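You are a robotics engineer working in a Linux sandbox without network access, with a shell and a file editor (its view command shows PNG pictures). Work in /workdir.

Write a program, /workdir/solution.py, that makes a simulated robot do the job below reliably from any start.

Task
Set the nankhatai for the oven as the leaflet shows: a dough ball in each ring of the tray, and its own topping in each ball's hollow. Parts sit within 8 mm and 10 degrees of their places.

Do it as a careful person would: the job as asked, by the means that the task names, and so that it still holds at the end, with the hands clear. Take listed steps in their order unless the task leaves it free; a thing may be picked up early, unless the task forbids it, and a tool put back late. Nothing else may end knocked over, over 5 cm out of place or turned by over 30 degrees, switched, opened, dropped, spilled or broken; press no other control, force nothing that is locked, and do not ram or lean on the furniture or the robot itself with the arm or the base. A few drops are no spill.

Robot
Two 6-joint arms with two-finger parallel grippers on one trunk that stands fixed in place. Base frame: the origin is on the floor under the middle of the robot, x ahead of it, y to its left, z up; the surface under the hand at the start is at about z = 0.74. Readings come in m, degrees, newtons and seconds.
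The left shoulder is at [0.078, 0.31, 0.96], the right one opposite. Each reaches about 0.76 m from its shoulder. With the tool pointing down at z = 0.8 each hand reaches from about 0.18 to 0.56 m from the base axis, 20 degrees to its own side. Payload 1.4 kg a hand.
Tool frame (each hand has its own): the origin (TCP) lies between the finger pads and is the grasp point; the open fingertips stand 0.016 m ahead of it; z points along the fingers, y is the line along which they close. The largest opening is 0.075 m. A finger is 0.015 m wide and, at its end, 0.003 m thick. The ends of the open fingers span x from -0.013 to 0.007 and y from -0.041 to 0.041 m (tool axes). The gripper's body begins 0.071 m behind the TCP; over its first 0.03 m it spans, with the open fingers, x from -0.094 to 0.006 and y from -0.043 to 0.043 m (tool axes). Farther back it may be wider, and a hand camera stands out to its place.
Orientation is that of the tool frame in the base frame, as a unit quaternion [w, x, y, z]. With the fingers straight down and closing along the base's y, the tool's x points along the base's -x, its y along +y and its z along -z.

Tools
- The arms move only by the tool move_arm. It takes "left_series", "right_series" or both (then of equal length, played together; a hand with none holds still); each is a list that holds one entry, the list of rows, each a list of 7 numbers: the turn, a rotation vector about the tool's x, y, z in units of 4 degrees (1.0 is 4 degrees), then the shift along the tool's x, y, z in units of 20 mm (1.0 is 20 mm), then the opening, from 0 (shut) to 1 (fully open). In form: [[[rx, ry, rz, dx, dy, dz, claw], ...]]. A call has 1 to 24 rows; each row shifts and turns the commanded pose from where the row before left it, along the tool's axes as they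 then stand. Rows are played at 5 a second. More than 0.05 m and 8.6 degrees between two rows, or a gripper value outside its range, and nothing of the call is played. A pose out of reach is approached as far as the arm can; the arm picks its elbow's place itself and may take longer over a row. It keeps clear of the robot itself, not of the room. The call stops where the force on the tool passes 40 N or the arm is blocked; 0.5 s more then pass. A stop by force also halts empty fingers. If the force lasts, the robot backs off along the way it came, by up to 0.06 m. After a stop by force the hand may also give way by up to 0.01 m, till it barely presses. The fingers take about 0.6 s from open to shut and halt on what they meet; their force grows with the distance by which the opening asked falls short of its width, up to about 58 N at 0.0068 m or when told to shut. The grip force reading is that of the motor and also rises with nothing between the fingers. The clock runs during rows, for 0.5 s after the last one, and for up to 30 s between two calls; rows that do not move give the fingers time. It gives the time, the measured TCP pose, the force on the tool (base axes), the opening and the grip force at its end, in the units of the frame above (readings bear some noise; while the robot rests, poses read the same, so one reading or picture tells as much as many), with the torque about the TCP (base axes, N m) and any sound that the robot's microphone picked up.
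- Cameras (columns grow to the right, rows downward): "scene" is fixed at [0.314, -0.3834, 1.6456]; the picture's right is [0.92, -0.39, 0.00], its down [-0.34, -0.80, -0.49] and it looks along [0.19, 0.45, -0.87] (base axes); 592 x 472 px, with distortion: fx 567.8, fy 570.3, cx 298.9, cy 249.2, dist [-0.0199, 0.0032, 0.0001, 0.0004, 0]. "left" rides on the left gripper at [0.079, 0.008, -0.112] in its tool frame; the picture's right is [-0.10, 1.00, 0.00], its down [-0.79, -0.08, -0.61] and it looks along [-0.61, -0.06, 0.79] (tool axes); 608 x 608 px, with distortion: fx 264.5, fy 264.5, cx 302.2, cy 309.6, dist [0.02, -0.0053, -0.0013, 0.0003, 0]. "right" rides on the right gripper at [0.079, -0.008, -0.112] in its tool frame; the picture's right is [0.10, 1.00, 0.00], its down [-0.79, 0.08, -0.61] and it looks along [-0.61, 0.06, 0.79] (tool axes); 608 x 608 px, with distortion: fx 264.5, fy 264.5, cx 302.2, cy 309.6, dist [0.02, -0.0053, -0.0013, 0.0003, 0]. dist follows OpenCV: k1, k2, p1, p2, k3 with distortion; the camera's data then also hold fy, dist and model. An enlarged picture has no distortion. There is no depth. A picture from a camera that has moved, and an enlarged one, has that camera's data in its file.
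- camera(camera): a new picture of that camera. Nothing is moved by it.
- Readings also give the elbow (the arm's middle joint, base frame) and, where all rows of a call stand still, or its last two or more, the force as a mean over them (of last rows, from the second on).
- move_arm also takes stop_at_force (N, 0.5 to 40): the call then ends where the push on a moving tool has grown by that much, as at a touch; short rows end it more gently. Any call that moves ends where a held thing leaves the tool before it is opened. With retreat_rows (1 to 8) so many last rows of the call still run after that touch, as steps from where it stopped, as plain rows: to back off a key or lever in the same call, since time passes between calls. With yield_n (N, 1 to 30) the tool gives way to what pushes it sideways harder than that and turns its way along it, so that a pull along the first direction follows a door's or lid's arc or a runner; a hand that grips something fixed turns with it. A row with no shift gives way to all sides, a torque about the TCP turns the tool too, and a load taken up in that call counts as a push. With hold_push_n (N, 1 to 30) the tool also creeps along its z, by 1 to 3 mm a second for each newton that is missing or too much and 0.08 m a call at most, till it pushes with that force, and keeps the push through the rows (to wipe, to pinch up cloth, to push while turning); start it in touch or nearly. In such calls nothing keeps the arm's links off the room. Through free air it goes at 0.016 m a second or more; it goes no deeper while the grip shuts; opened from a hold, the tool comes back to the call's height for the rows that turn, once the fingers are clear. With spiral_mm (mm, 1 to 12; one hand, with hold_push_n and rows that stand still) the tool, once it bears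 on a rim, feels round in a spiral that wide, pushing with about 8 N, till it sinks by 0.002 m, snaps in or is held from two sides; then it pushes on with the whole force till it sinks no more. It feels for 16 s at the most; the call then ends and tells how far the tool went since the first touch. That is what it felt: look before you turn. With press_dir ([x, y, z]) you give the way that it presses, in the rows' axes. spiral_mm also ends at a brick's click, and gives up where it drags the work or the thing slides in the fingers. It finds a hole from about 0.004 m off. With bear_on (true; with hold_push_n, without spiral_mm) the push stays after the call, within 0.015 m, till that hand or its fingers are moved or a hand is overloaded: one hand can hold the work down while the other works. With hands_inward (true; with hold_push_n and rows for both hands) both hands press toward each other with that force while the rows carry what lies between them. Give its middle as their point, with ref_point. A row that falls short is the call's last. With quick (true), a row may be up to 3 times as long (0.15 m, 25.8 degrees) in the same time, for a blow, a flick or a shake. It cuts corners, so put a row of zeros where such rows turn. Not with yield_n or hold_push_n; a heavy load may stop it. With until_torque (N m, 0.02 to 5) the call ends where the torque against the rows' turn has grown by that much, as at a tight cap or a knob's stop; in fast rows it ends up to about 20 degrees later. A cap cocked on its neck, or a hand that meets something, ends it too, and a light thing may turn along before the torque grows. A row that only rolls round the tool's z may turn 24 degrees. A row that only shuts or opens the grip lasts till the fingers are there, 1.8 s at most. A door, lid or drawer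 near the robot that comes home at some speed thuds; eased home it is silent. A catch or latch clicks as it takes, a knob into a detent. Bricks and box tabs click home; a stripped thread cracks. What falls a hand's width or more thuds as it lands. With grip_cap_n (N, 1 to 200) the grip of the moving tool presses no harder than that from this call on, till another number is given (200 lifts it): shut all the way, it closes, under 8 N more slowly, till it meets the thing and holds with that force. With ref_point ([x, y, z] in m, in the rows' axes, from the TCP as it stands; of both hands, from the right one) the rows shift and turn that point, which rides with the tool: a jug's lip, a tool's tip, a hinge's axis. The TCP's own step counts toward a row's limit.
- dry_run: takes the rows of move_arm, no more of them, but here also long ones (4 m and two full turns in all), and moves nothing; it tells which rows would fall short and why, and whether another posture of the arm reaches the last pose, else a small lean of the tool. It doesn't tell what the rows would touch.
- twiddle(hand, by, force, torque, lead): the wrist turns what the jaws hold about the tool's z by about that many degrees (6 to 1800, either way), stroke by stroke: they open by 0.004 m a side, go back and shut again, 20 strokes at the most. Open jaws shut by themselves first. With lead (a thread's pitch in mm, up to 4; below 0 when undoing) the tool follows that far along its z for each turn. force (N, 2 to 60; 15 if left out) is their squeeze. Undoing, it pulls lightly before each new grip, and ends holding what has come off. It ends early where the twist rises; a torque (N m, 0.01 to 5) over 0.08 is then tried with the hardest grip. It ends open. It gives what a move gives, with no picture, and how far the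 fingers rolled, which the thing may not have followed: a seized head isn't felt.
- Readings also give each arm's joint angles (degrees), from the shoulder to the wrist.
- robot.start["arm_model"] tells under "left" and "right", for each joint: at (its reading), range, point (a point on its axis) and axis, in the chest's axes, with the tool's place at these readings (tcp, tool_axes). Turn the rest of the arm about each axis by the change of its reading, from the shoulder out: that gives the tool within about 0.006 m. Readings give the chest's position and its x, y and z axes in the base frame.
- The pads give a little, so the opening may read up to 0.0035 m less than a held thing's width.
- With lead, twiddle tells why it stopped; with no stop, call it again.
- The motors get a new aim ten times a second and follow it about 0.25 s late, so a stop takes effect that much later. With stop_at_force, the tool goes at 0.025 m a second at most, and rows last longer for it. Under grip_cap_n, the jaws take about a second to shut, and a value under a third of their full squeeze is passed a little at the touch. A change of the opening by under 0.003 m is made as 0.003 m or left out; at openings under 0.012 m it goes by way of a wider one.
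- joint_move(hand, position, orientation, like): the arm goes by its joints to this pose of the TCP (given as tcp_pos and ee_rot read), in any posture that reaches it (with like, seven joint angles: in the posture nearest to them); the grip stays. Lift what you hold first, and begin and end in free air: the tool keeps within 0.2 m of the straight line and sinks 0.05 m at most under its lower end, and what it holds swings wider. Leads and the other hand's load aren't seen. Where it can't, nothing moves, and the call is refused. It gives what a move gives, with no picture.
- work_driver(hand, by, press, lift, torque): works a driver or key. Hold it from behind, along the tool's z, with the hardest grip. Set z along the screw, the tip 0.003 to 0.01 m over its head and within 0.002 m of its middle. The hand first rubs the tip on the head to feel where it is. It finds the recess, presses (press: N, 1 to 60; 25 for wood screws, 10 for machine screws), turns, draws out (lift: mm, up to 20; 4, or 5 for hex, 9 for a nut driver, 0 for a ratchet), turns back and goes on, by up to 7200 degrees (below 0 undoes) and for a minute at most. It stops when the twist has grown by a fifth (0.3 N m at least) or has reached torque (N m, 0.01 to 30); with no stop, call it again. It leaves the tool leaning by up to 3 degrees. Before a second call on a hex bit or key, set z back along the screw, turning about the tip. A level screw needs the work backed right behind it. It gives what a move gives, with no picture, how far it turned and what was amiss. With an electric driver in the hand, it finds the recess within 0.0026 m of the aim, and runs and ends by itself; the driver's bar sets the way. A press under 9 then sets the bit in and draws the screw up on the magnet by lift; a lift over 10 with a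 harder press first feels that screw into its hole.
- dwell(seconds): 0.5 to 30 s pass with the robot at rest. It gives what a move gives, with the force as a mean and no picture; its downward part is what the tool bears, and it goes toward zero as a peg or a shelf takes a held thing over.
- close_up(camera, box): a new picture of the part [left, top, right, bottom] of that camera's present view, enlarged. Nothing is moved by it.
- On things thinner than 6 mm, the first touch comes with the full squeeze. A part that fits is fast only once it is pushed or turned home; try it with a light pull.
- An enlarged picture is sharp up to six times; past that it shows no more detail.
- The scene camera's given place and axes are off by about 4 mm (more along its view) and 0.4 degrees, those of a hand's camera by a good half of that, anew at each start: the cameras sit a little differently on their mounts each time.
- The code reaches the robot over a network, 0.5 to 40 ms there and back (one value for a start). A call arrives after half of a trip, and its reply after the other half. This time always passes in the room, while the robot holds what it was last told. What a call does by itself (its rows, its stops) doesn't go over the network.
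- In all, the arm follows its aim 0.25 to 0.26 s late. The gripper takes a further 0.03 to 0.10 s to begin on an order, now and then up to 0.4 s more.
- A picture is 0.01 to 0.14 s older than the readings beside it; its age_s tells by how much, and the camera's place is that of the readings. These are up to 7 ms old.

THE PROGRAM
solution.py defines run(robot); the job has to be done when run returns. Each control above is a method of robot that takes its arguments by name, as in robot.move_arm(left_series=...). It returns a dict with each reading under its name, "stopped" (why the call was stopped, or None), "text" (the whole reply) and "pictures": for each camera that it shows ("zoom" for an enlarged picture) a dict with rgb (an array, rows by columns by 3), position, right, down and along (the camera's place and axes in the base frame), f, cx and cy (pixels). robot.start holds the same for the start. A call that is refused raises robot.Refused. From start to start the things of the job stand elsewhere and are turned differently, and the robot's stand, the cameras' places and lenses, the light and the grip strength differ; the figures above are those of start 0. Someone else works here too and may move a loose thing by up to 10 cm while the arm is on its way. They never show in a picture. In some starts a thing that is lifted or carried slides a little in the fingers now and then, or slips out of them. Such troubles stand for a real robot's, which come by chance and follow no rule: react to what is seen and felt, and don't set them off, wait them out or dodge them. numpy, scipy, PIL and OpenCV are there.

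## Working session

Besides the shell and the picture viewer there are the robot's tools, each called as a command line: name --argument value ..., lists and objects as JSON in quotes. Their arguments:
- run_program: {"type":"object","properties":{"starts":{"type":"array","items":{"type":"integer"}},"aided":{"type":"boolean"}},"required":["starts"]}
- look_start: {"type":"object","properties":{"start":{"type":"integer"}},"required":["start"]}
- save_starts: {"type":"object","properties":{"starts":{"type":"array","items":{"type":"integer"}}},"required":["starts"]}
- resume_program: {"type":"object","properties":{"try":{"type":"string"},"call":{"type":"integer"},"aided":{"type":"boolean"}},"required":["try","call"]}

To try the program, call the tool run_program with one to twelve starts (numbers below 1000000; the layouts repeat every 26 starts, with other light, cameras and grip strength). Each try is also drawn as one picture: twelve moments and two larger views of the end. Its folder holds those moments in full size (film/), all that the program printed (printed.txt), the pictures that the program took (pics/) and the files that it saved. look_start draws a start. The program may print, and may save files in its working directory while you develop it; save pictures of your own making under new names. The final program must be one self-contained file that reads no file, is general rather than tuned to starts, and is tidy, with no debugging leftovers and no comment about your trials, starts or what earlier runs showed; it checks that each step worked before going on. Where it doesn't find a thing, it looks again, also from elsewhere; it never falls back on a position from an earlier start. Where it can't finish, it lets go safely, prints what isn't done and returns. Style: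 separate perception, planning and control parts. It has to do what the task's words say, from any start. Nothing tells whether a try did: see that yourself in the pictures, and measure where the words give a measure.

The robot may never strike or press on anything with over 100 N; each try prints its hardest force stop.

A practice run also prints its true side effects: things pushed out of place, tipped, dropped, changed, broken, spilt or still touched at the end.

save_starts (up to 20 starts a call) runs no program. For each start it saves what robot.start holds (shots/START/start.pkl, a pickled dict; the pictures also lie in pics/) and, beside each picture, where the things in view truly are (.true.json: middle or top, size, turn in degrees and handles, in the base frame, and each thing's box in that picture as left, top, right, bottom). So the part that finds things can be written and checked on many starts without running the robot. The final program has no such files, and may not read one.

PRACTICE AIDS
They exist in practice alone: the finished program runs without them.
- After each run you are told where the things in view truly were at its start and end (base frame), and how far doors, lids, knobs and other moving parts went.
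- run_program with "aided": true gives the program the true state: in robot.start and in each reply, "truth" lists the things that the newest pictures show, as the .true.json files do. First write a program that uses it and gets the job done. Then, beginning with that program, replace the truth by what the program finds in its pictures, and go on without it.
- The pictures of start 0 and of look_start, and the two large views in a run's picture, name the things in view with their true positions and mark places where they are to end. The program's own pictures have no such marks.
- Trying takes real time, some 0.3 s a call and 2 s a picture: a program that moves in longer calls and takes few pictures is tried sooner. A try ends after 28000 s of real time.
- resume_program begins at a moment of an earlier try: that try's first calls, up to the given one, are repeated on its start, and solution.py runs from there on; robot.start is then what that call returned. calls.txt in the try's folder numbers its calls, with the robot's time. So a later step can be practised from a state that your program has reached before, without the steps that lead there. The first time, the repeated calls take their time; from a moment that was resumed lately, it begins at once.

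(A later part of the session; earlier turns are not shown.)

run_program --starts '[2]' --aided true

```text
start 2: the program ran to its end; ended at 0 s after 14 calls; force stops 0; side effects: none; picture: runs/004_start2/film.png
truly, at the start (base frame, m): lined oven tray middle [0.549, 0.034, 0.746], turned -84.0 degrees; cardamom dough ball middle [0.533, 0.343, 0.756], turned -92.0 degrees; whole almond middle [0.576, -0.149, 0.749], turned -132.0 degrees; cardamom dough ball middle [0.636, 0.237, 0.756], turned -33.0 degrees; whole almond middle [0.459, -0.345, 0.752], turned -107.0 degrees; cardamom dough ball middle [0.463, 0.42, 0.756], turned -92.0 degrees; whole almond middle [0.609, -0.215, 0.752], turned -18.0 degrees; rose dough ball middle [0.464, 0.254, 0.756], turned 167.0 degrees; candied cherry middle [0.399, -0.248, 0.747], turned 70.0 degrees; rose dough ball middle [0.537, 0.417, 0.756], turned -92.0 degrees; candied cherry middle [0.571, -0.203, 0.755], turned -46.0 degrees; rose dough ball middle [0.625, 0.327, 0.756], turned 38.0 degrees; candied cherry middle [0.392, -0.19, 0.749], turned -101.0 degrees; cocoa dough ball middle [0.611, 0.414, 0.756], turned -92.0 degrees; pistachio kernel middle [0.489, -0.167, 0.753], turned -23.0 degrees; cocoa dough ball middle [0.438, 0.354, 0.756], turned 89.0 degrees
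truly, at the end (base frame, m): lined oven tray middle [0.549, 0.034, 0.746], turned -84.0 degrees; cardamom dough ball middle [0.533, 0.343, 0.756], turned -92.0 degrees; whole almond middle [0.576, -0.149, 0.749], turned -132.0 degrees; cardamom dough ball middle [0.636, 0.237, 0.756], turned -33.0 degrees; whole almond middle [0.459, -0.345, 0.752], turned -107.0 degrees; cardamom dough ball middle [0.463, 0.42, 0.756], turned -92.0 degrees; whole almond middle [0.609, -0.215, 0.752], turned -18.0 degrees; rose dough ball middle [0.464, 0.254, 0.756], turned 167.0 degrees; candied cherry middle [0.399, -0.248, 0.747], turned 70.0 degrees; rose dough ball middle [0.537, 0.417, 0.756], turned -92.0 degrees; candied cherry middle [0.571, -0.203, 0.755], turned -46.0 degrees; rose dough ball middle [0.625, 0.327, 0.756], turned 38.0 degrees; candied cherry middle [0.392, -0.19, 0.749], turned -101.0 degrees; cocoa dough ball middle [0.611, 0.414, 0.756], turned -92.0 degrees; pistachio kernel middle [0.489, -0.167, 0.753], turned -23.0 degrees; cocoa dough ball middle [0.438, 0.354, 0.756], turned 89.0 degrees
ge_s': 0.059, 'rgb': (476, 592, 3)}
{'position': array([0.1086, 0.0651, 1.7572]), 'right': array([-0.0281, -0.9996,  0.    ]), 'down': array([-0.9295,  0.0261, -0.368 ]), 'along': array([ 0.3678, -0.0103, -0.9298]), 'f': 4111.1, 'cx': 288.1, 'cy': 1432.3, 'age_s': 0.069, 'rgb': (476, 592, 3)}
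{'position': array([0.1086, 0.0651, 1.7572]), 'right': array([-0.0281, -0.9996,  0.    ]), 'down': array([-0.9295,  0.0261, -0.368 ]), 'along': array([ 0.3678, -0.0103, -0.9298]), 'f': 4106.8, 'cx': -229.9, 'cy': 1431.3, 'age_s': 0.089, 'rgb': (476, 592, 3)}
{'position': array([0.1086, 0.0651, 1.7572]), 'right': array([-0.0281, -0.9996,  0.    ]), 'down': array([-0.9295,  0.0261, -0.368 ]), 'along': array([ 0.3678, -0.0103, -0.9298]), 'f': 4384.3, 'cx': 819.9, 'cy': 1173.7, 'age_s': 0.099, 'rgb': (476, 592, 3)}
{'position': array([0.1086, 0.0651, 1.7572]), 'right': array([-0.0281, -0.9996,  0.    ]), 'down': array([-0.9295,  0.0261, -0.368 ]), 'along': array([ 0.3678, -0.0103, -0.9298]), 'f': 4389.2, 'cx': 291.6, 'cy': 1174.4, 'age_s': 0.109, 'rgb': (476, 592, 3)}
{'position': array([0.1086, 0.0651, 1.7572]), 'right': array([-0.0281, -0.9996,  0.    ]), 'down': array([-0.9295,  0.0261, -0.368 ]), 'along': array([ 0.3678, -0.0103, -0.9298]), 'f': 4384.3, 'cx': -260.8, 'cy': 1173.7, 'age_s': 0.062, 'rgb': (476, 592, 3)}
{'position': array([0.1086, 0.0651, 1.7572]), 'right': array([-0.0281, -0.9996,  0.    ]), 'down': array([-0.9295,  0.0261, -0.368 ]), 'along': array([ 0.3678, -0.0103, -0.9298]), 'f': 1895.6, 'cx': 787.2, 'cy': 269.4, 'age_s': 0.072, 'rgb': (476, 592, 3)}
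{'position': array([0.1086, 0.0651, 1.7572]), 'right': array([-0.0281, -0.9996,  0.    ]), 'down': array([-0.9295,  0.0261, -0.368 ]), 'along': array([ 0.3678, -0.0103, -0.9298]), 'f': 1967.0, 'cx': -238.9, 'cy': 261.6, 'age_s': 0.092, 'rgb': (476, 592, 3)}
{'position': array([0.1086, 0.0651, 1.7572]), 'right': array([-0.0281, -0.9996,  0.    ]), 'down': array([-0.9295,  0.0261, -0.368 ]), 'along': array([ 0.3678, -0.0103, -0.9298]), 'f': 1881.7, 'cx': 266.9, 'cy': 302.7, 'age_s': 0.102, 'rgb': (476, 592, 3)}
3.38 times; it has an f, cx and cy of its own
{'position': array([0.2239, 0.3959, 1.0973]), 'right': array([0.0965, 0.9953, 0.007 ]), 'down': array([ 0.7917, -0.081 ,  0.6054]), 'along': array([ 0.6032, -0.0529, -0.7959]), 'f': 806.3, 'cx': 310.6, 'cy': 181.2, 'age_s': 0.039, 'rgb': (608, 608, 3)}
dict_keys(['stopped', 'text', '3.05 times; it has an f, cx and cy of its own', 'truth', 'pictures'])
```

```bash
cd /workdir; ls runs/004_start2 runs/004_start2/pics; head -c 1500 runs/004_start2/printed.txt; python3 - <<'E'
import cv2,numpy as np,glob
fs=sorted(glob.glob('runs/004_start2/pics/*zoom*.png'));print(fs)
ims=[cv2.imread(f) for f in fs[1:10]]
cv2.imwrite('viz/leaf.png',np.vstack([np.hstack(ims[i*3:i*3+3]) for i in range(3)]))
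ims=[cv2.resize(cv2.imread(f),(740,595)) for f in fs[10:14]]
cv2.imwrite('viz/obj.png',np.vstack([np.hstack(ims[i*2:i*2+2]) for i in range(2)]))
E
```

```text
runs/004_start2:
calls.txt
film
film.png
pics
printed.txt
solution.py

runs/004_start2/pics:
000_left.json
000_left.png
000_right.json
000_right.png
000_scene.json
000_scene.png
001_zoom.json
001_zoom.png
002_zoom.json
002_zoom.png
003_zoom.json
003_zoom.png
004_zoom.json
004_zoom.png
005_zoom.json
005_zoom.png
006_zoom.json
006_zoom.png
007_zoom.json
007_zoom.png
008_zoom.json
008_zoom.png
009_zoom.json
009_zoom.png
010_zoom.json
010_zoom.png
011_zoom.json
011_zoom.png
012_zoom.json
012_zoom.png
013_zoom.json
013_zoom.png
014_zoom.json
014_zoom.png
['Refused', 'start']
[{"name": "lined oven tray", "centre": [0.549, 0.034, 0.746], "size": [0.29, 0.24, 0.013], "yaw": -84.0, "tilt": 0, "foot_top_z": [0.74, 0.753]}, {"name": "cardamom dough ball", "centre": [0.533, 0.343, 0.756], "size": [0.041, 0.04, 0.017], "yaw": -92.0, "tilt": 0, "foot_top_z": [0.748, 0.765]}, {"name": "whole almond", "centre": [0.576, -0.149, 0.749], "size": [0.024, 0.014, 0.009], "yaw": -132.0, "tilt": 45, "foot_top_z": [0.736, 0.762]}, {"name": "cardamom dough ball", "centre": [0.636, 0.237, 0.756], "size": [0.041, 0.04, 0.017], "yaw": -33.0, "tilt": 0, "foot_top_z": [0.748, 0.765]}, {"name": "whole almond", "centre": [0.459, -0.345, 0.752], "size": [0.024, 0.014, 0.009], "yaw": -107.0, "tilt": 0, "foot_top_z": [0.748, 0.757]}, {"name": "cardamom dough ball", "centre": [0.463, 0.42, 0.756], "size": [0.041, 0.04, 0.017], "yaw": -92.0, "tilt": 0, "foot_top_z": [0.748, 0.765]}, {"name": "whole almond", "centre": [0.609, -0.215, 0.752], "size": [0.024, 0.014, 0.009], "yaw": -18.0, "tilt": 0, "foot_top_z": [0.748, 0.757]}, {"name": "rose dough ball",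 "centre": [0.464, 0.254, 0.756], "size": [0.041, 0.04, 0.017], "yaw": 167.0, "tilt": 0, "foot_top_z": [0.748, 0.765]}, {"name": "candied cherry", "centre": [0.399, -0.248, 0.747], "size": [0.018, 0.018, 0.014], "yaw": 70.0, "tilt": 161, "foot_top_z": [0.737, 0.757]}, {"name": "rose dough ball", "centre": [0.537, 0.417, 0.756], "size": [0.041, 0.04, 0.017], "yaw": -92.0, "tilt": 0, "foot_top_z": [0.748, 0.765]['runs/004_start2/pics/001_zoom.png', 'runs/004_start2/pics/002_zoom.png', 'runs/004_start2/pics/003_zoom.png', 'runs/004_start2/pics/004_zoom.png', 'runs/004_start2/pics/005_zoom.png', 'runs/004_start2/pics/006_zoom.png', 'runs/004_start2/pics/007_zoom.png', 'runs/004_start2/pics/008_zoom.png', 'runs/004_start2/pics/009_zoom.png', 'runs/004_start2/pics/010_zoom.png', 'runs/004_start2/pics/011_zoom.png', 'runs/004_start2/pics/012_zoom.png', 'runs/004_start2/pics/013_zoom.png', 'runs/004_start2/pics/014_zoom.png']
```

View /workdir/viz/leaf.png

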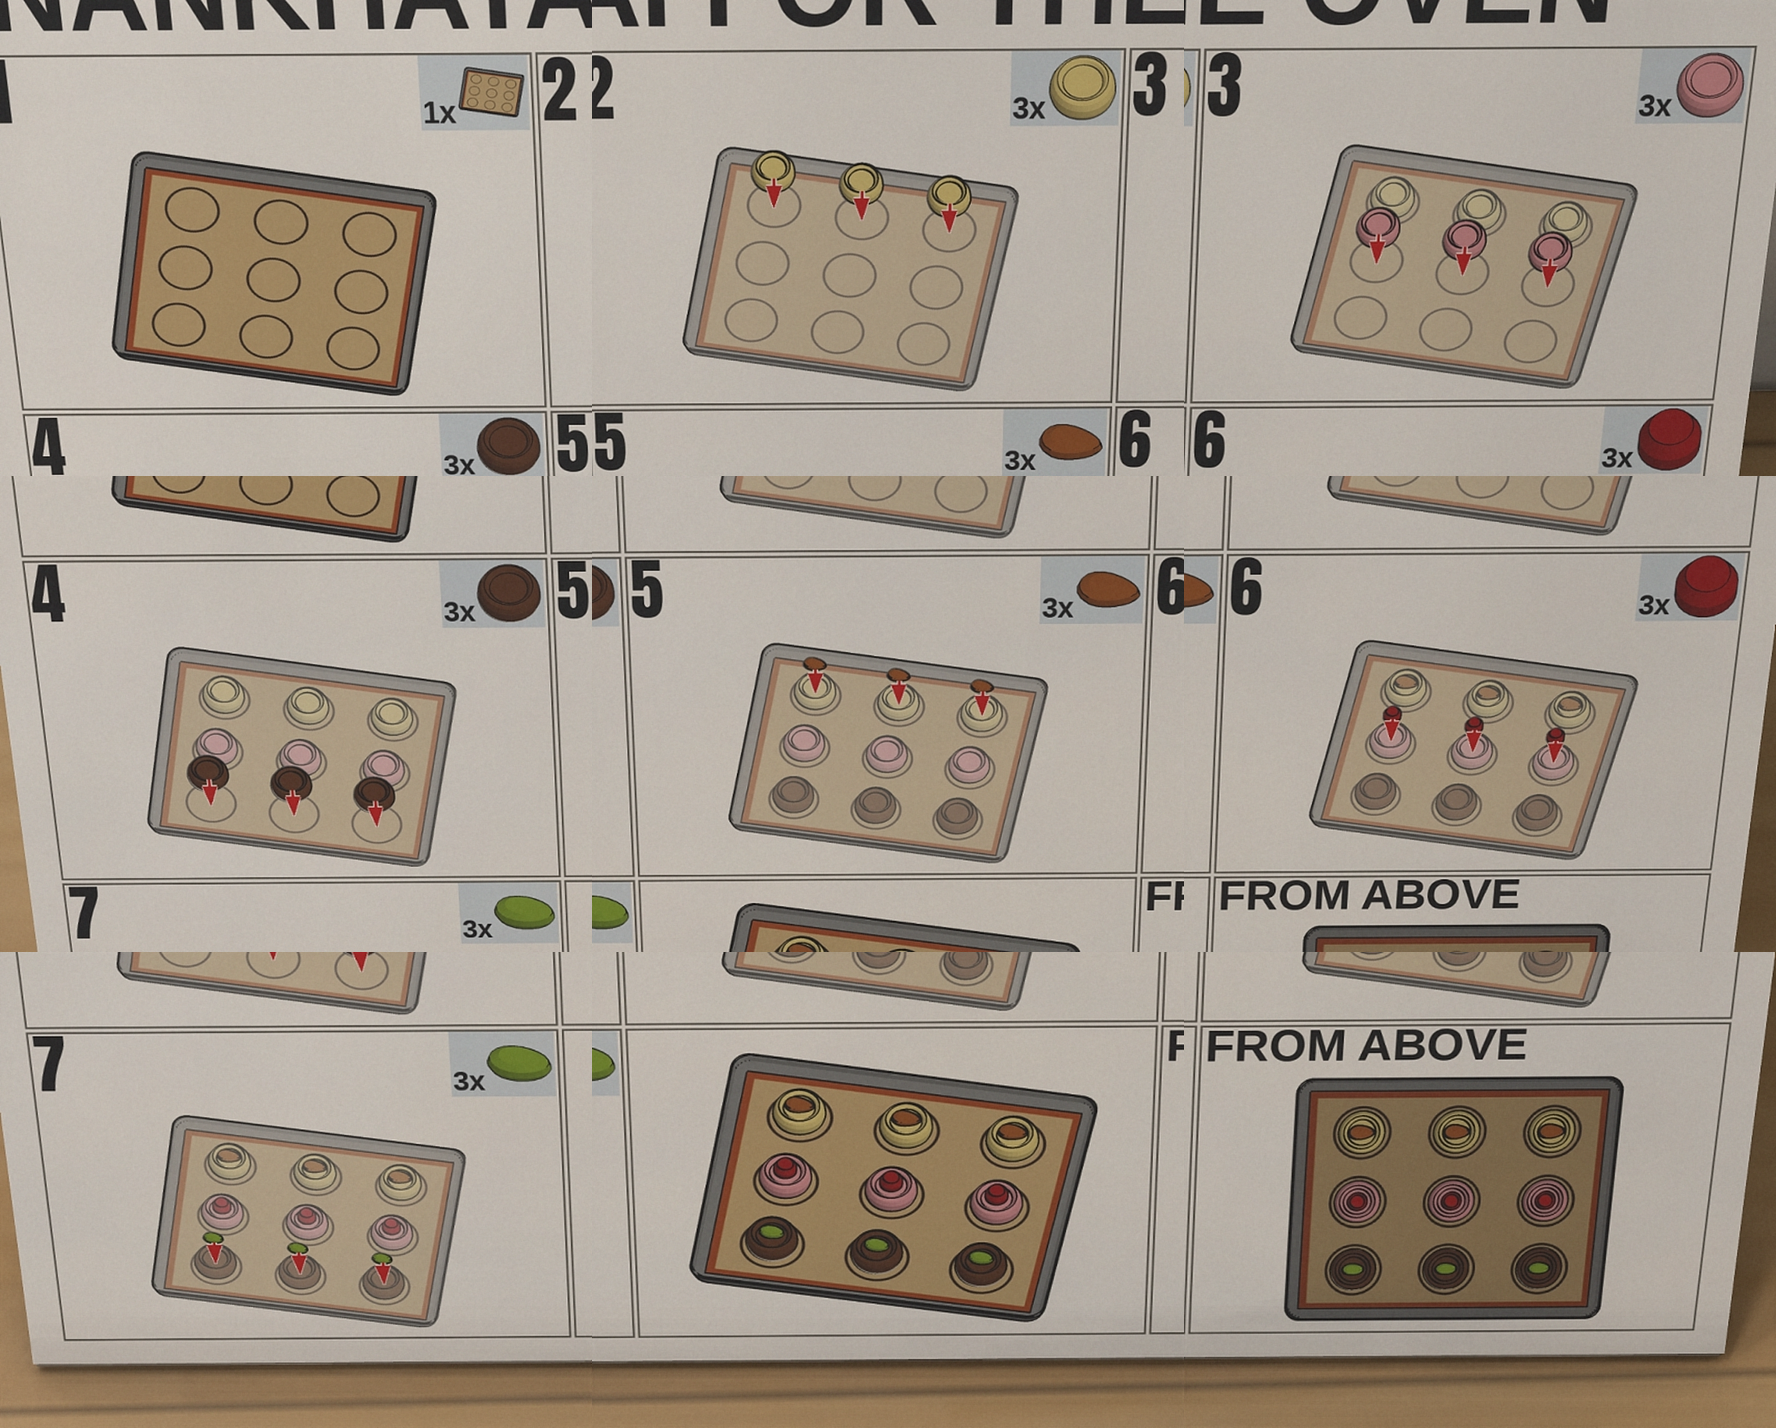

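View /workdir/viz/obj.png

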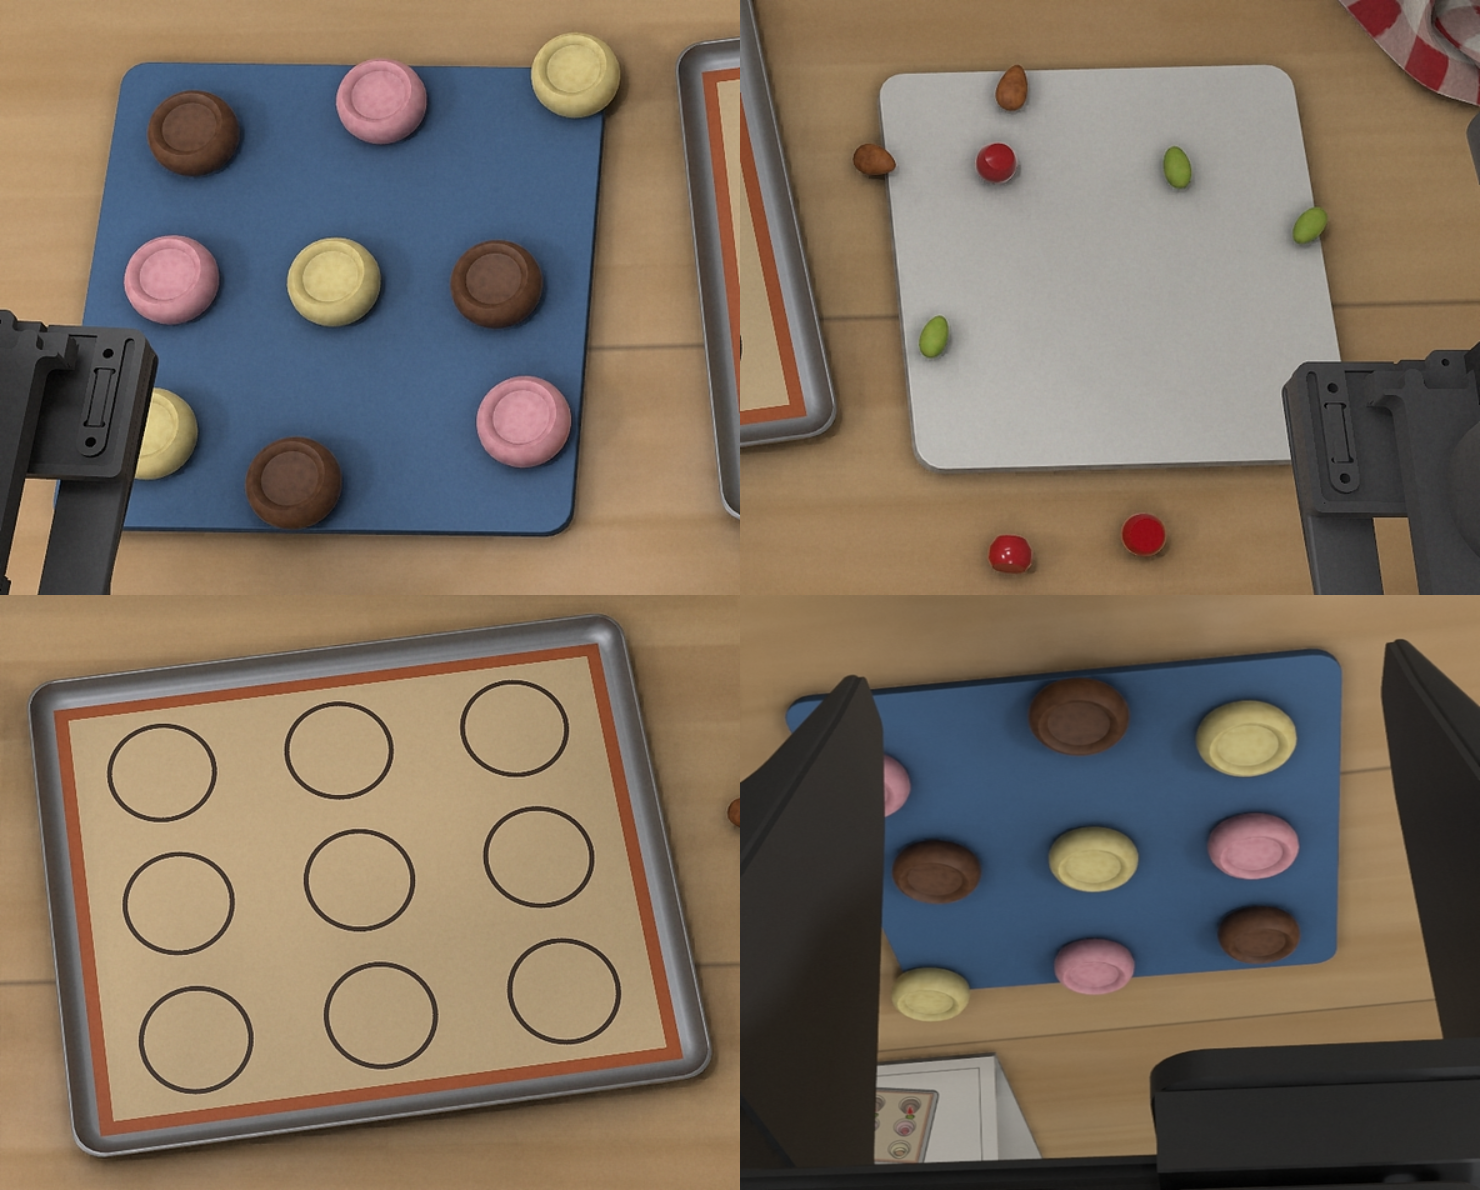

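View /workdir/runs/004_start2/film.png

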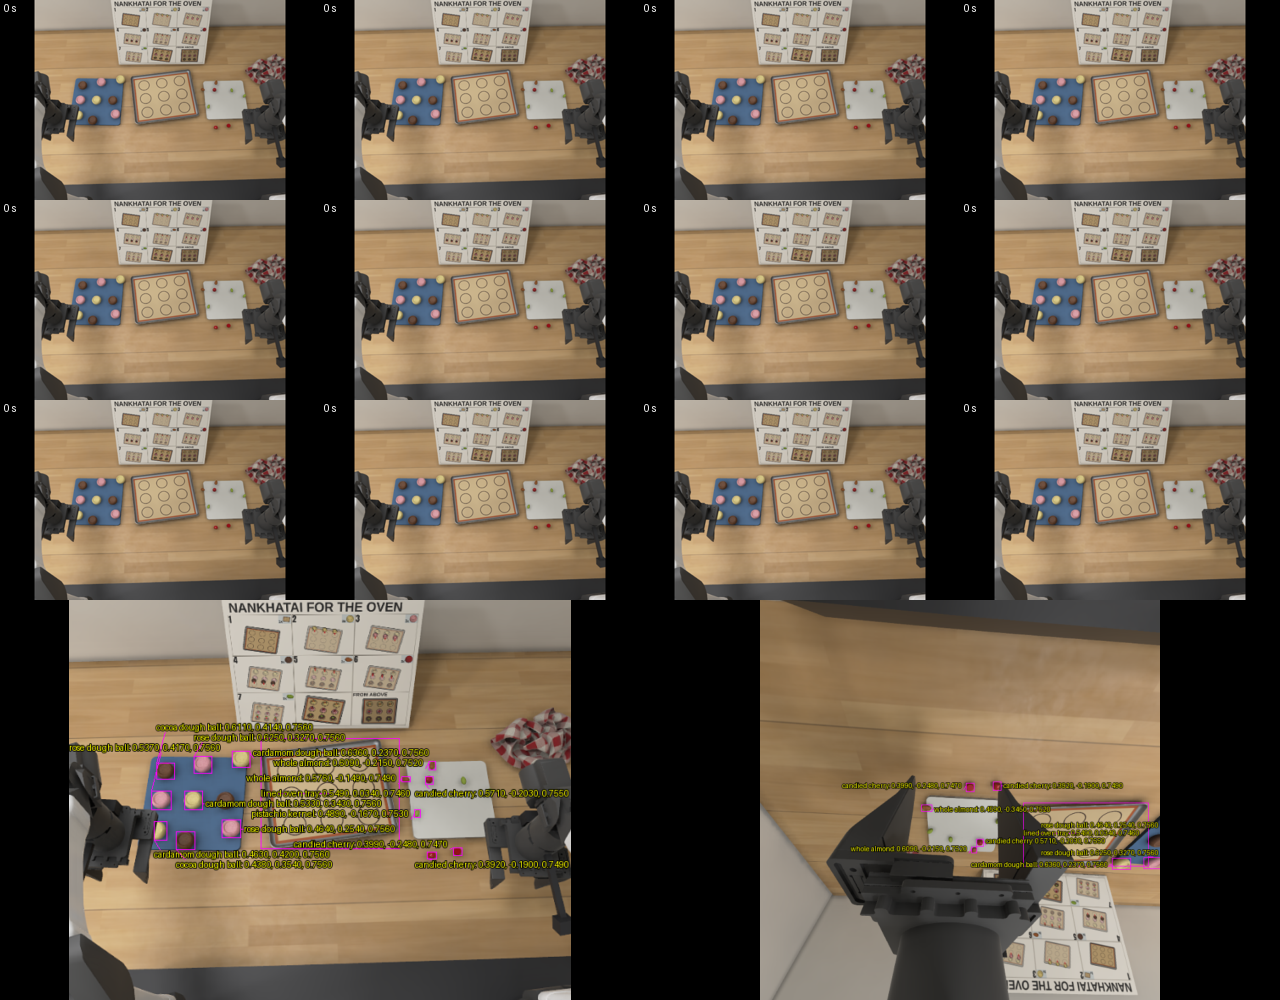

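```bash
cd /workdir; cat > stats.py <<'E'
import json,glob,numpy as np
def things(s):
    T=[]
    for c in ['scene','left','right']:
        for t in json.load(open(f'shots/{s}/pics/000_{c}.true.json'))['things']:
            if not any(u['centre']==t['centre'] for u in T): T.append(t)
    return T
if __name__=='__main__':
  allb=[];allt=[]
  for s in range(26):
    T=things(s)
    tr=[t for t in T if 'tray' in t['name']][0]
    b=[t for t in T if 'ball' in t['name']]; tp=[t for t in T if 'ball' not in t['name'] and 'tray' not in t['name']]
    allb+=[t['centre'] for t in b];allt+=[t['centre'] for t in tp]
    print(s,tr['centre'],tr['yaw'],len(b),len(tp),' | '.join(f"{t['name'].split()[0][:3] if 'pist' in t['name'] else t['name'].split()[1][:3]} t{t['tilt']} z{t['centre'][2]}" for t in T if t['tilt']>2))
  print(np.min(allb,0),np.max(allb,0));print(np.min(allt,0),np.max(allt,0))
  print({t['name'] for s in range(26) for t in things(s)})
E
python3 stats.py; python3 - <<'E'
import cv2,numpy as np
a=cv2.imread('/workdir/runs/004_start2/pics/010_zoom.png');b=cv2.imread('/workdir/runs/004_start2/pics/009_zoom.png')
A=cv2.resize(a[110:380,110:450],None,fx=4,fy=4,interpolation=cv2.INTER_CUBIC)
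B=cv2.resize(b[110:260,150:490],None,fx=4,fy=4,interpolation=cv2.INTER_CUBIC)
cv2.imwrite('/workdir/viz/a.png',np.vstack([A,B]))
E
```

```text
0 [0.54, 0.125, 0.746] -90.0 8 7 alm t180 z0.744 | alm t72 z0.746
1 [0.532, 0.087, 0.746] -90.0 8 7 alm t72 z0.746
2 [0.549, 0.034, 0.746] -84.0 8 7 alm t45 z0.749 | che t161 z0.747 | che t90 z0.749
3 [0.547, 0.12, 0.746] -89.0 8 7 dou t26 z0.755 | pis t180 z0.745
4 [0.527, 0.248, 0.746] -89.0 8 7 alm t72 z0.746 | dou t28 z0.755 | che t118 z0.748
5 [0.54, 0.125, 0.746] -90.0 8 7 dou t27 z0.755 | che t161 z0.747
6 [0.54, 0.125, 0.746] -90.0 8 7 
7 [0.55, 0.078, 0.746] -178.0 8 7 dou t27 z0.755 | che t161 z0.747 | pis t76 z0.746
8 [0.54, 0.125, 0.746] -90.0 8 7 dou t23 z0.755 | che t90 z0.749
9 [0.527, 0.126, 0.746] -91.0 8 7 dou t22 z0.754 | che t161 z0.747
10 [0.531, 0.072, 0.746] -90.0 8 7 alm t45 z0.746 | che t161 z0.747 | che t161 z0.747
11 [0.516, 0.183, 0.746] -91.0 8 7 che t180 z0.747 | che t180 z0.747
12 [0.554, 0.231, 0.746] -89.0 8 7 che t161 z0.747
13 [0.52, 0.221, 0.746] -90.0 8 7 dou t29 z0.756 | pis t180 z0.745
14 [0.54, 0.125, 0.746] -90.0 8 7 alm t180 z0.744 | che t118 z0.748
15 [0.533, 0.13, 0.746] -87.0 8 7 dou t22 z0.754 | che t118 z0.748
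16 [0.507, 0.25, 0.746] -96.0 8 7 dou t26 z0.755 | che t161 z0.747
17 [0.54, 0.125, 0.746] -90.0 8 7 che t161 z0.747
18 [0.548, 0.07, 0.746] -87.0 8 7 
19 [0.54, 0.075, 0.746] -90.0 8 7 alm t180 z0.744 | alm t56 z0.749 | dou t27 z0.755 | pis t37 z0.748
20 [0.513, 0.173, 0.746] -89.0 8 7 che t118 z0.748
21 [0.538, 0.056, 0.746] -176.0 9 6 dou t18 z0.753 | che t161 z0.747 | dou t26 z0.755 | pis t76 z0.746
22 [0.544, 0.225, 0.746] -89.0 8 7 alm t73 z0.746 | alm t100 z0.746 | che t118 z0.748
23 [0.553, 0.228, 0.746] -92.0 8 7 dou t23 z0.754 | alm t180 z0.744 | pis t52 z0.749 | dou t25 z0.755
24 [0.514, 0.167, 0.746] -92.0 8 7 alm t72 z0.746 | dou t24 z0.755 | dou t23 z0.754 | che t180 z0.747
25 [0.541, 0.177, 0.746] -89.0 8 7 alm t61 z0.75 | alm t72 z0.746
[0.413 0.237 0.753] [0.656 0.63  0.756]
[ 0.372 -0.345  0.744] [0.654 0.071 0.755]
{'whole almond', 'candied cherry', 'cardamom dough ball', 'lined oven tray', 'cocoa dough ball', 'pistachio kernel', 'rose dough ball'}
```

View /workdir/viz/a.png

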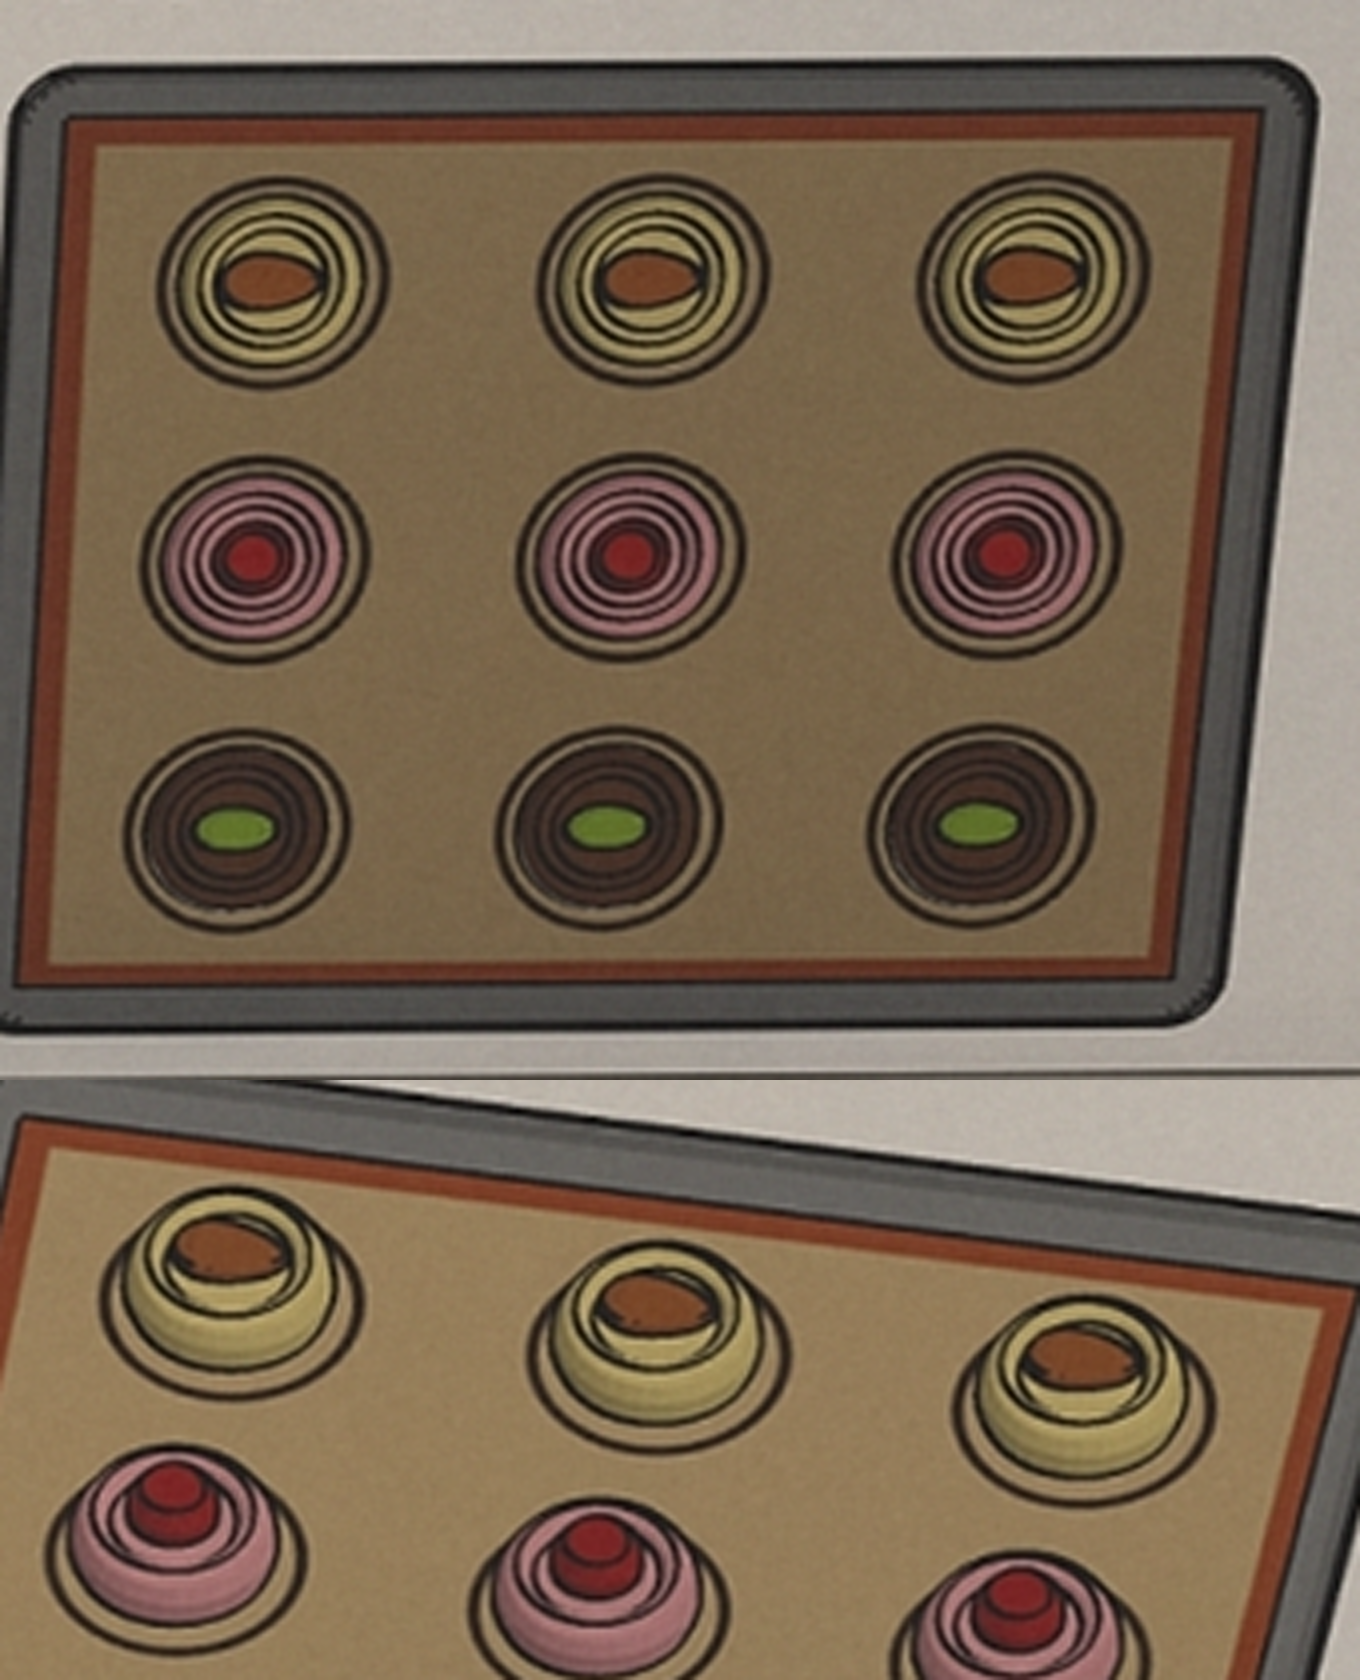

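```bash
cd /workdir; mkdir -p dev; cat > dev/util.py <<'E'
import json,cv2,numpy as np,pickle
def loadpic(f):
    f=f.replace('.png','')
    d=json.load(open(f+'.json'))
    for k in ['position','right','down','along','dist']:
        if k in d: d[k]=np.array(d[k],float)
    d['rgb']=cv2.imread(f+'.png')[:,:,::-1].copy()
    return d
def proj(p,X):
    R=np.array([p['right'],p['down'],p['along']]);c=(np.asarray(X)-p['position'])@R.T
    x=c[...,0]/c[...,2];y=c[...,1]/c[...,2]
    k1,k2,p1,p2,k3=p.get('dist',np.zeros(5));r=x*x+y*y;g=1+k1*r+k2*r*r+k3*r**3
    xd=x*g+2*p1*x*y+p2*(r+2*x*x);yd=y*g+p1*(r+2*y*y)+2*p2*x*y
    return np.stack([p['f']*xd+p['cx'],p.get('fy',p['f'])*yd+p['cy']],-1)
def ortho(p,x0,x1,y0,y1,z,res=0.0005):
    xs=np.arange(x1,x0,-res);ys=np.arange(y1,y0,-res)
    X,Y=np.meshgrid(xs,ys,indexing='ij');uv=proj(p,np.stack([X,Y,np.full_like(X,z)],-1)).astype(np.float32)
    return cv2.remap(p['rgb'],uv[...,0],uv[...,1],cv2.INTER_LINEAR),xs,ys
def save(n,im): cv2.imwrite('/workdir/viz/'+n+'.png',np.ascontiguousarray(im[:,:,::-1]) if im.ndim==3 else im)
E
cat > dev/traygeo.py <<'E'
from util import *
p=loadpic('/workdir/runs/004_start2/pics/013_zoom.png')
im,xs,ys=ortho(p,0.40,0.70,-0.14,0.21,0.742,0.0002)
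g=im.astype(float).mean(2);m=(g<95).astype(np.uint8)
n,l,st,c=cv2.connectedComponentsWithStats(m)
C=[]
for i in range(1,n):
    if 200<st[i,2]<300 and 200<st[i,3]<300:
        r,cc=np.nonzero(l==i);P=np.c_[xs[r],ys[cc]];ce=P.mean(0);d=np.linalg.norm(P-ce,axis=1)
        print(ce.round(4),d.mean(),d.std()*np.sqrt(12));C.append(ce)
C=np.array(C);ce=C.mean(0);print(ce)
a=np.radians(6);R=np.array([[np.cos(a),np.sin(a)],[-np.sin(a),np.cos(a)]])
print(((C-ce)@R.T).round(4))
red=(im[...,0].astype(int)-im[...,1]>55)
r,cc=np.nonzero(red);P=(np.c_[xs[r],ys[cc]]-ce)@R.T
for ax in (0,1):
    q=P[np.abs(P[:,1-ax])<0.08][:,ax];q=q[np.abs(q)<0.14]
    for s in (1,-1): print(ax,s,np.percentile(s*q[s*q>0.05],[1,50,99]))
E
cd dev; python3 traygeo.py
cat > ../solution.py <<'E'
import numpy as np, json, pickle, time
from scipy.spatial.transform import Rotation as Rot
def pose(r,h):
    q=r[h+'_ee_rot']; return np.array(r[h+'_tcp_pos']),Rot.from_quat([q[1],q[2],q[3],q[0]])
def rows(p0,R0,p1,R1,claw,step=0.03,astep=7):
    n=int(max(1,np.ceil(np.linalg.norm(p1-p0)/step),np.ceil(np.degrees((R0.inv()*R1).magnitude())/astep)))
    rv=(R0.inv()*R1).as_rotvec()/n;out=[];R=R0
    for i in range(n):
        out.append(list(np.degrees(rv)/4)+list(R.inv().apply((p1-p0)/n)/0.02)+[claw]);R=R*Rot.from_rotvec(rv)
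    return out
DOWN=Rot.from_quat([0,1,0,0])
def ori(yaw,tilt): return Rot.from_euler('z',yaw,degrees=True)*Rot.from_euler('y',-tilt,degrees=True)*DOWN
def run(robot):
    r=robot.start;p,R=pose(r,'left');log=[]
    for tgt,yaw,tilt in [([0.45,0.25,0.9],0,0),([0.45,0.25,0.9],0,0),([0.48,0.125,0.85],-20,0),([0.48,0.125,0.82],-20,0),([0.48,0.125,0.82],-60,0),([0.55,0.125,0.82],-20,20)]:
        p1=np.array(tgt);R1=ori(yaw,tilt);t=time.time()
        r=robot.move_arm(left_series=[rows(p,R,p1,R1,1.0)]);p,R=p1,R1
        pm,Rm=pose(r,'left')
        print('T',time.time()-t,(pm-p).round(4),np.degrees((Rm*R.inv()).as_rotvec()).round(2),list(r['pictures']))
        print(r['text'])
    t=time.time();r=robot.dry_run(left_series=[rows(p,R,p+[0.2,0,0],R,1.0)]);print(time.time()-t,r)
    t=time.time();r=robot.joint_move(hand='left',position=[0.45,0.25,0.9],orientation=[0,0,1,0]);print(time.time()-t,r)
    t=time.time();r=robot.move_arm(left_series=[[[0,0,0,0,0,0,0.5]]]);print(time.time()-t,r['text'])
    t=time.time();r=robot.dwell(seconds=0.5);print(time.time()-t,r)
    t=time.time();r=robot.camera(camera='left');print(time.time()-t,r['text'],r.keys())
E
```

```text
[ 0.6358 -0.0372] 0.025183148267633345 0.0023276995923270593
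[0.6264 0.0482] 0.025190005159647925 0.0022941367248972486
[0.6167 0.1335] 0.025194140390003783 0.0022299263742148806
[ 0.5672 -0.0449] 0.025195149856645713 0.002335500100268784
[0.5575 0.0405] 0.02519951048538535 0.0022530003309306234
[0.548  0.1257] 0.025212198228580916 0.0021916730563223807
[ 0.4989 -0.0524] 0.025178001270804447 0.0023036032423652338
[0.4893 0.0327] 0.02518924296211262 0.0022652019642918383
[0.4796 0.118 ] 0.025184833852669525 0.002217956783117643
[0.55771141 0.04046985]
[[ 0.0695 -0.0854]
 [ 0.0691  0.0005]
 [ 0.0684  0.0864]
 [ 0.0005 -0.0859]
 [-0.0002  0.    ]
 [-0.0008  0.0858]
 [-0.0682 -0.0862]
 [-0.0689 -0.0005]
 [-0.0695  0.0852]]
0 1 [0.10323785 0.10608696 0.10887996]
0 -1 [0.10308835 0.10594568 0.10880241]
1 1 [0.12781899 0.13086905 0.13392685]
1 -1 [0.12786891 0.1306508  0.1334643 ]
```

run_program --starts '[0]'

```text
start 0: the program ran to its end; ended at 13 s after 11 calls; force stops 0; side effects: none; picture: runs/005_start0/film.png
truly, at the start (base frame, m): lined oven tray middle [0.54, 0.125, 0.746], turned -90.0 degrees; cardamom dough ball middle [0.559, 0.423, 0.756], turned -103.0 degrees; whole almond middle [0.571, -0.084, 0.752], turned 41.0 degrees; cardamom dough ball middle [0.618, 0.346, 0.756], turned -93.0 degrees; whole almond middle [0.409, -0.155, 0.744], turned -99.0 degrees; cardamom dough ball middle [0.478, 0.502, 0.756], turned -93.0 degrees; whole almond middle [0.423, -0.051, 0.746], turned -156.0 degrees; rose dough ball middle [0.443, 0.372, 0.756], turned 101.0 degrees; candied cherry middle [0.478, -0.162, 0.755], turned -5.0 degrees; rose dough ball middle [0.552, 0.498, 0.756], turned -93.0 degrees; candied cherry middle [0.554, -0.189, 0.755], turned 127.0 degrees; rose dough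 ball middle [0.646, 0.417, 0.756], turned -30.0 degrees; candied cherry middle [0.474, -0.039, 0.747], turned -76.0 degrees; cocoa dough ball middle [0.636, 0.514, 0.756], turned 33.0 degrees; pistachio kernel middle [0.454, -0.239, 0.753], turned 23.0 degrees; cocoa dough ball middle [0.474, 0.428, 0.756], turned -93.0 degrees
truly, at the end (base frame, m): lined oven tray middle [0.54, 0.125, 0.746], turned -90.0 degrees; cardamom dough ball middle [0.559, 0.423, 0.756], turned -103.0 degrees; whole almond middle [0.571, -0.084, 0.752], turned 41.0 degrees; cardamom dough ball middle [0.618, 0.346, 0.756], turned -93.0 degrees; whole almond middle [0.409, -0.155, 0.744], turned -99.0 degrees; cardamom dough ball middle [0.478, 0.502, 0.756], turned -93.0 degrees; whole almond middle [0.423, -0.051, 0.746], turned -156.0 degrees; rose dough ball middle [0.443, 0.372, 0.756], turned 101.0 degrees; candied cherry middle [0.478, -0.162, 0.755], turned -5.0 degrees; rose dough ball middle [0.552, 0.498, 0.756], turned -93.0 degrees; candied cherry middle [0.554, -0.189, 0.755], turned 127.0 degrees; rose dough ball middle [0.646, 0.417, 0.756], turned -30.0 degrees; candied cherry middle [0.474, -0.039, 0.747], turned -76.0 degrees; cocoa dough ball middle [0.636, 0.514, 0.756], turned 33.0 degrees; pistachio kernel middle [0.454, -0.239, 0.753], turned 23.0 degrees; cocoa dough ball middle [0.474, 0.428, 0.756], turned -93.0 degrees
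orce: [-1.67, 0.36, -0.59]
left_ft_torque: [-0.01, -0.04, -0.01]
left_grip_width: 0.0381
left_grip_force: 0.0
left_joint angles: [6.5, 39.1, 0.0, 70.6, 70.8, 90.0, 6.3]
left_elbow: [0.245, 0.2792, 1.1649]
right_tcp_pos: [0.3001, -0.1456, 0.9908]
right_ee_rot: [-0.002, 0.001, 1.0, 0.002]
right_wrist_force: [0.5, -0.2, 1.0]
right_mean force: [-0.05, 0.08, 0.46]
right_ft_torque: [-0.02, 0.04, 0.01]
right_grip_width: 0.0751
right_grip_force: 0.0
right_joint angles: [28.4, 11.3, 0.0, 89.7, 79.1, 89.7, 28.5]
right_elbow: [0.123, -0.2658, 1.2189]
left joints allow a turn about the tool's z of: [130.0, -110.0]
chest position: [-0.0, 0.0, 0.9599]
chest axes: [[1.0, 0.0, 0.0], [0.0, 1.0, 0.0], [0.0, 0.0, 1.0]]
1.0209167003631592 {'stopped': None, 'text': 'clock: 12.5\nleft_tcp_pos: [0.4484, 0.2509, 0.899]\nleft_ee_rot: [-0.004, 0.001, 1.0, 0.001]\nleft_wrist_force: [-1.8, -0.1, -0.3]\nleft_mean force: [-1.48, 0.22, -0.53]\nleft_ft_torque: [-0.04, 0.02, 0.03]\nleft_grip_width: 0.0381\nleft_grip_force: 0.1\nleft_joint angles: [6.5, 39.1, 0.0, 70.6, 70.8, 90.0, 6.3]\nleft_elbow: [0.245, 0.2792, 1.1649]\nright_tcp_pos: [0.3001, -0.1456, 0.9908]\nright_ee_rot: [-0.002, 0.001, 1.0, 0.002]\nright_wrist_force: [0.1, 0.3, 1.1]\nright_mean force: [0.37, -0.14, -0.04]\nright_ft_torque: [0.04, 0.01, -0.02]\nright_grip_width: 0.0751\nright_grip_force: 0.0\nright_joint angles: [28.4, 11.3, 0.0, 89.7, 79.1, 89.7, 28.5]\nright_elbow: [0.123, -0.2658, 1.2189]\nchest position: [-0.0, 0.0, 0.9599]\nchest axes: [[1.0, 0.0, 0.0], [0.0, 1.0, 0.0], [0.0, 0.0, 1.0]]', 'clock': 12.5, 'left_tcp_pos': [0.4484, 0.2509, 0.899], 'left_ee_rot': [-0.004, 0.001, 1.0, 0.001], 'left_wrist_force': [-1.8, -0.1, -0.3], 'left_mean force': [-1.48, 0.22, -0.53], 'left_ft_torque': [-0.04, 0.02, 0.03], 'left_grip_width': 0.0381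, 'left_grip_force': 0.1, 'left_joint angles': [6.5, 39.1, 0.0, 70.6, 70.8, 90.0, 6.3], 'left_elbow': [0.245, 0.2792, 1.1649], 'right_tcp_pos': [0.3001, -0.1456, 0.9908], 'right_ee_rot': [-0.002, 0.001, 1.0, 0.002], 'right_wrist_force': [0.1, 0.3, 1.1], 'right_mean force': [0.37, -0.14, -0.04], 'right_ft_torque': [0.04, 0.01, -0.02], 'right_grip_width': 0.0751, 'right_grip_force': 0.0, 'right_joint angles': [28.4, 11.3, 0.0, 89.7, 79.1, 89.7, 28.5], 'right_elbow': [0.123, -0.2658, 1.2189], 'chest position': [-0.0, 0.0, 0.9599], 'chest axes': [[1.0, 0.0, 0.0], [0.0, 1.0, 0.0], [0.0, 0.0, 1.0]], 'pictures': {}}
0.8130996227264404 taken dict_keys(['stopped', 'text', 'taken', 'pictures'])
```

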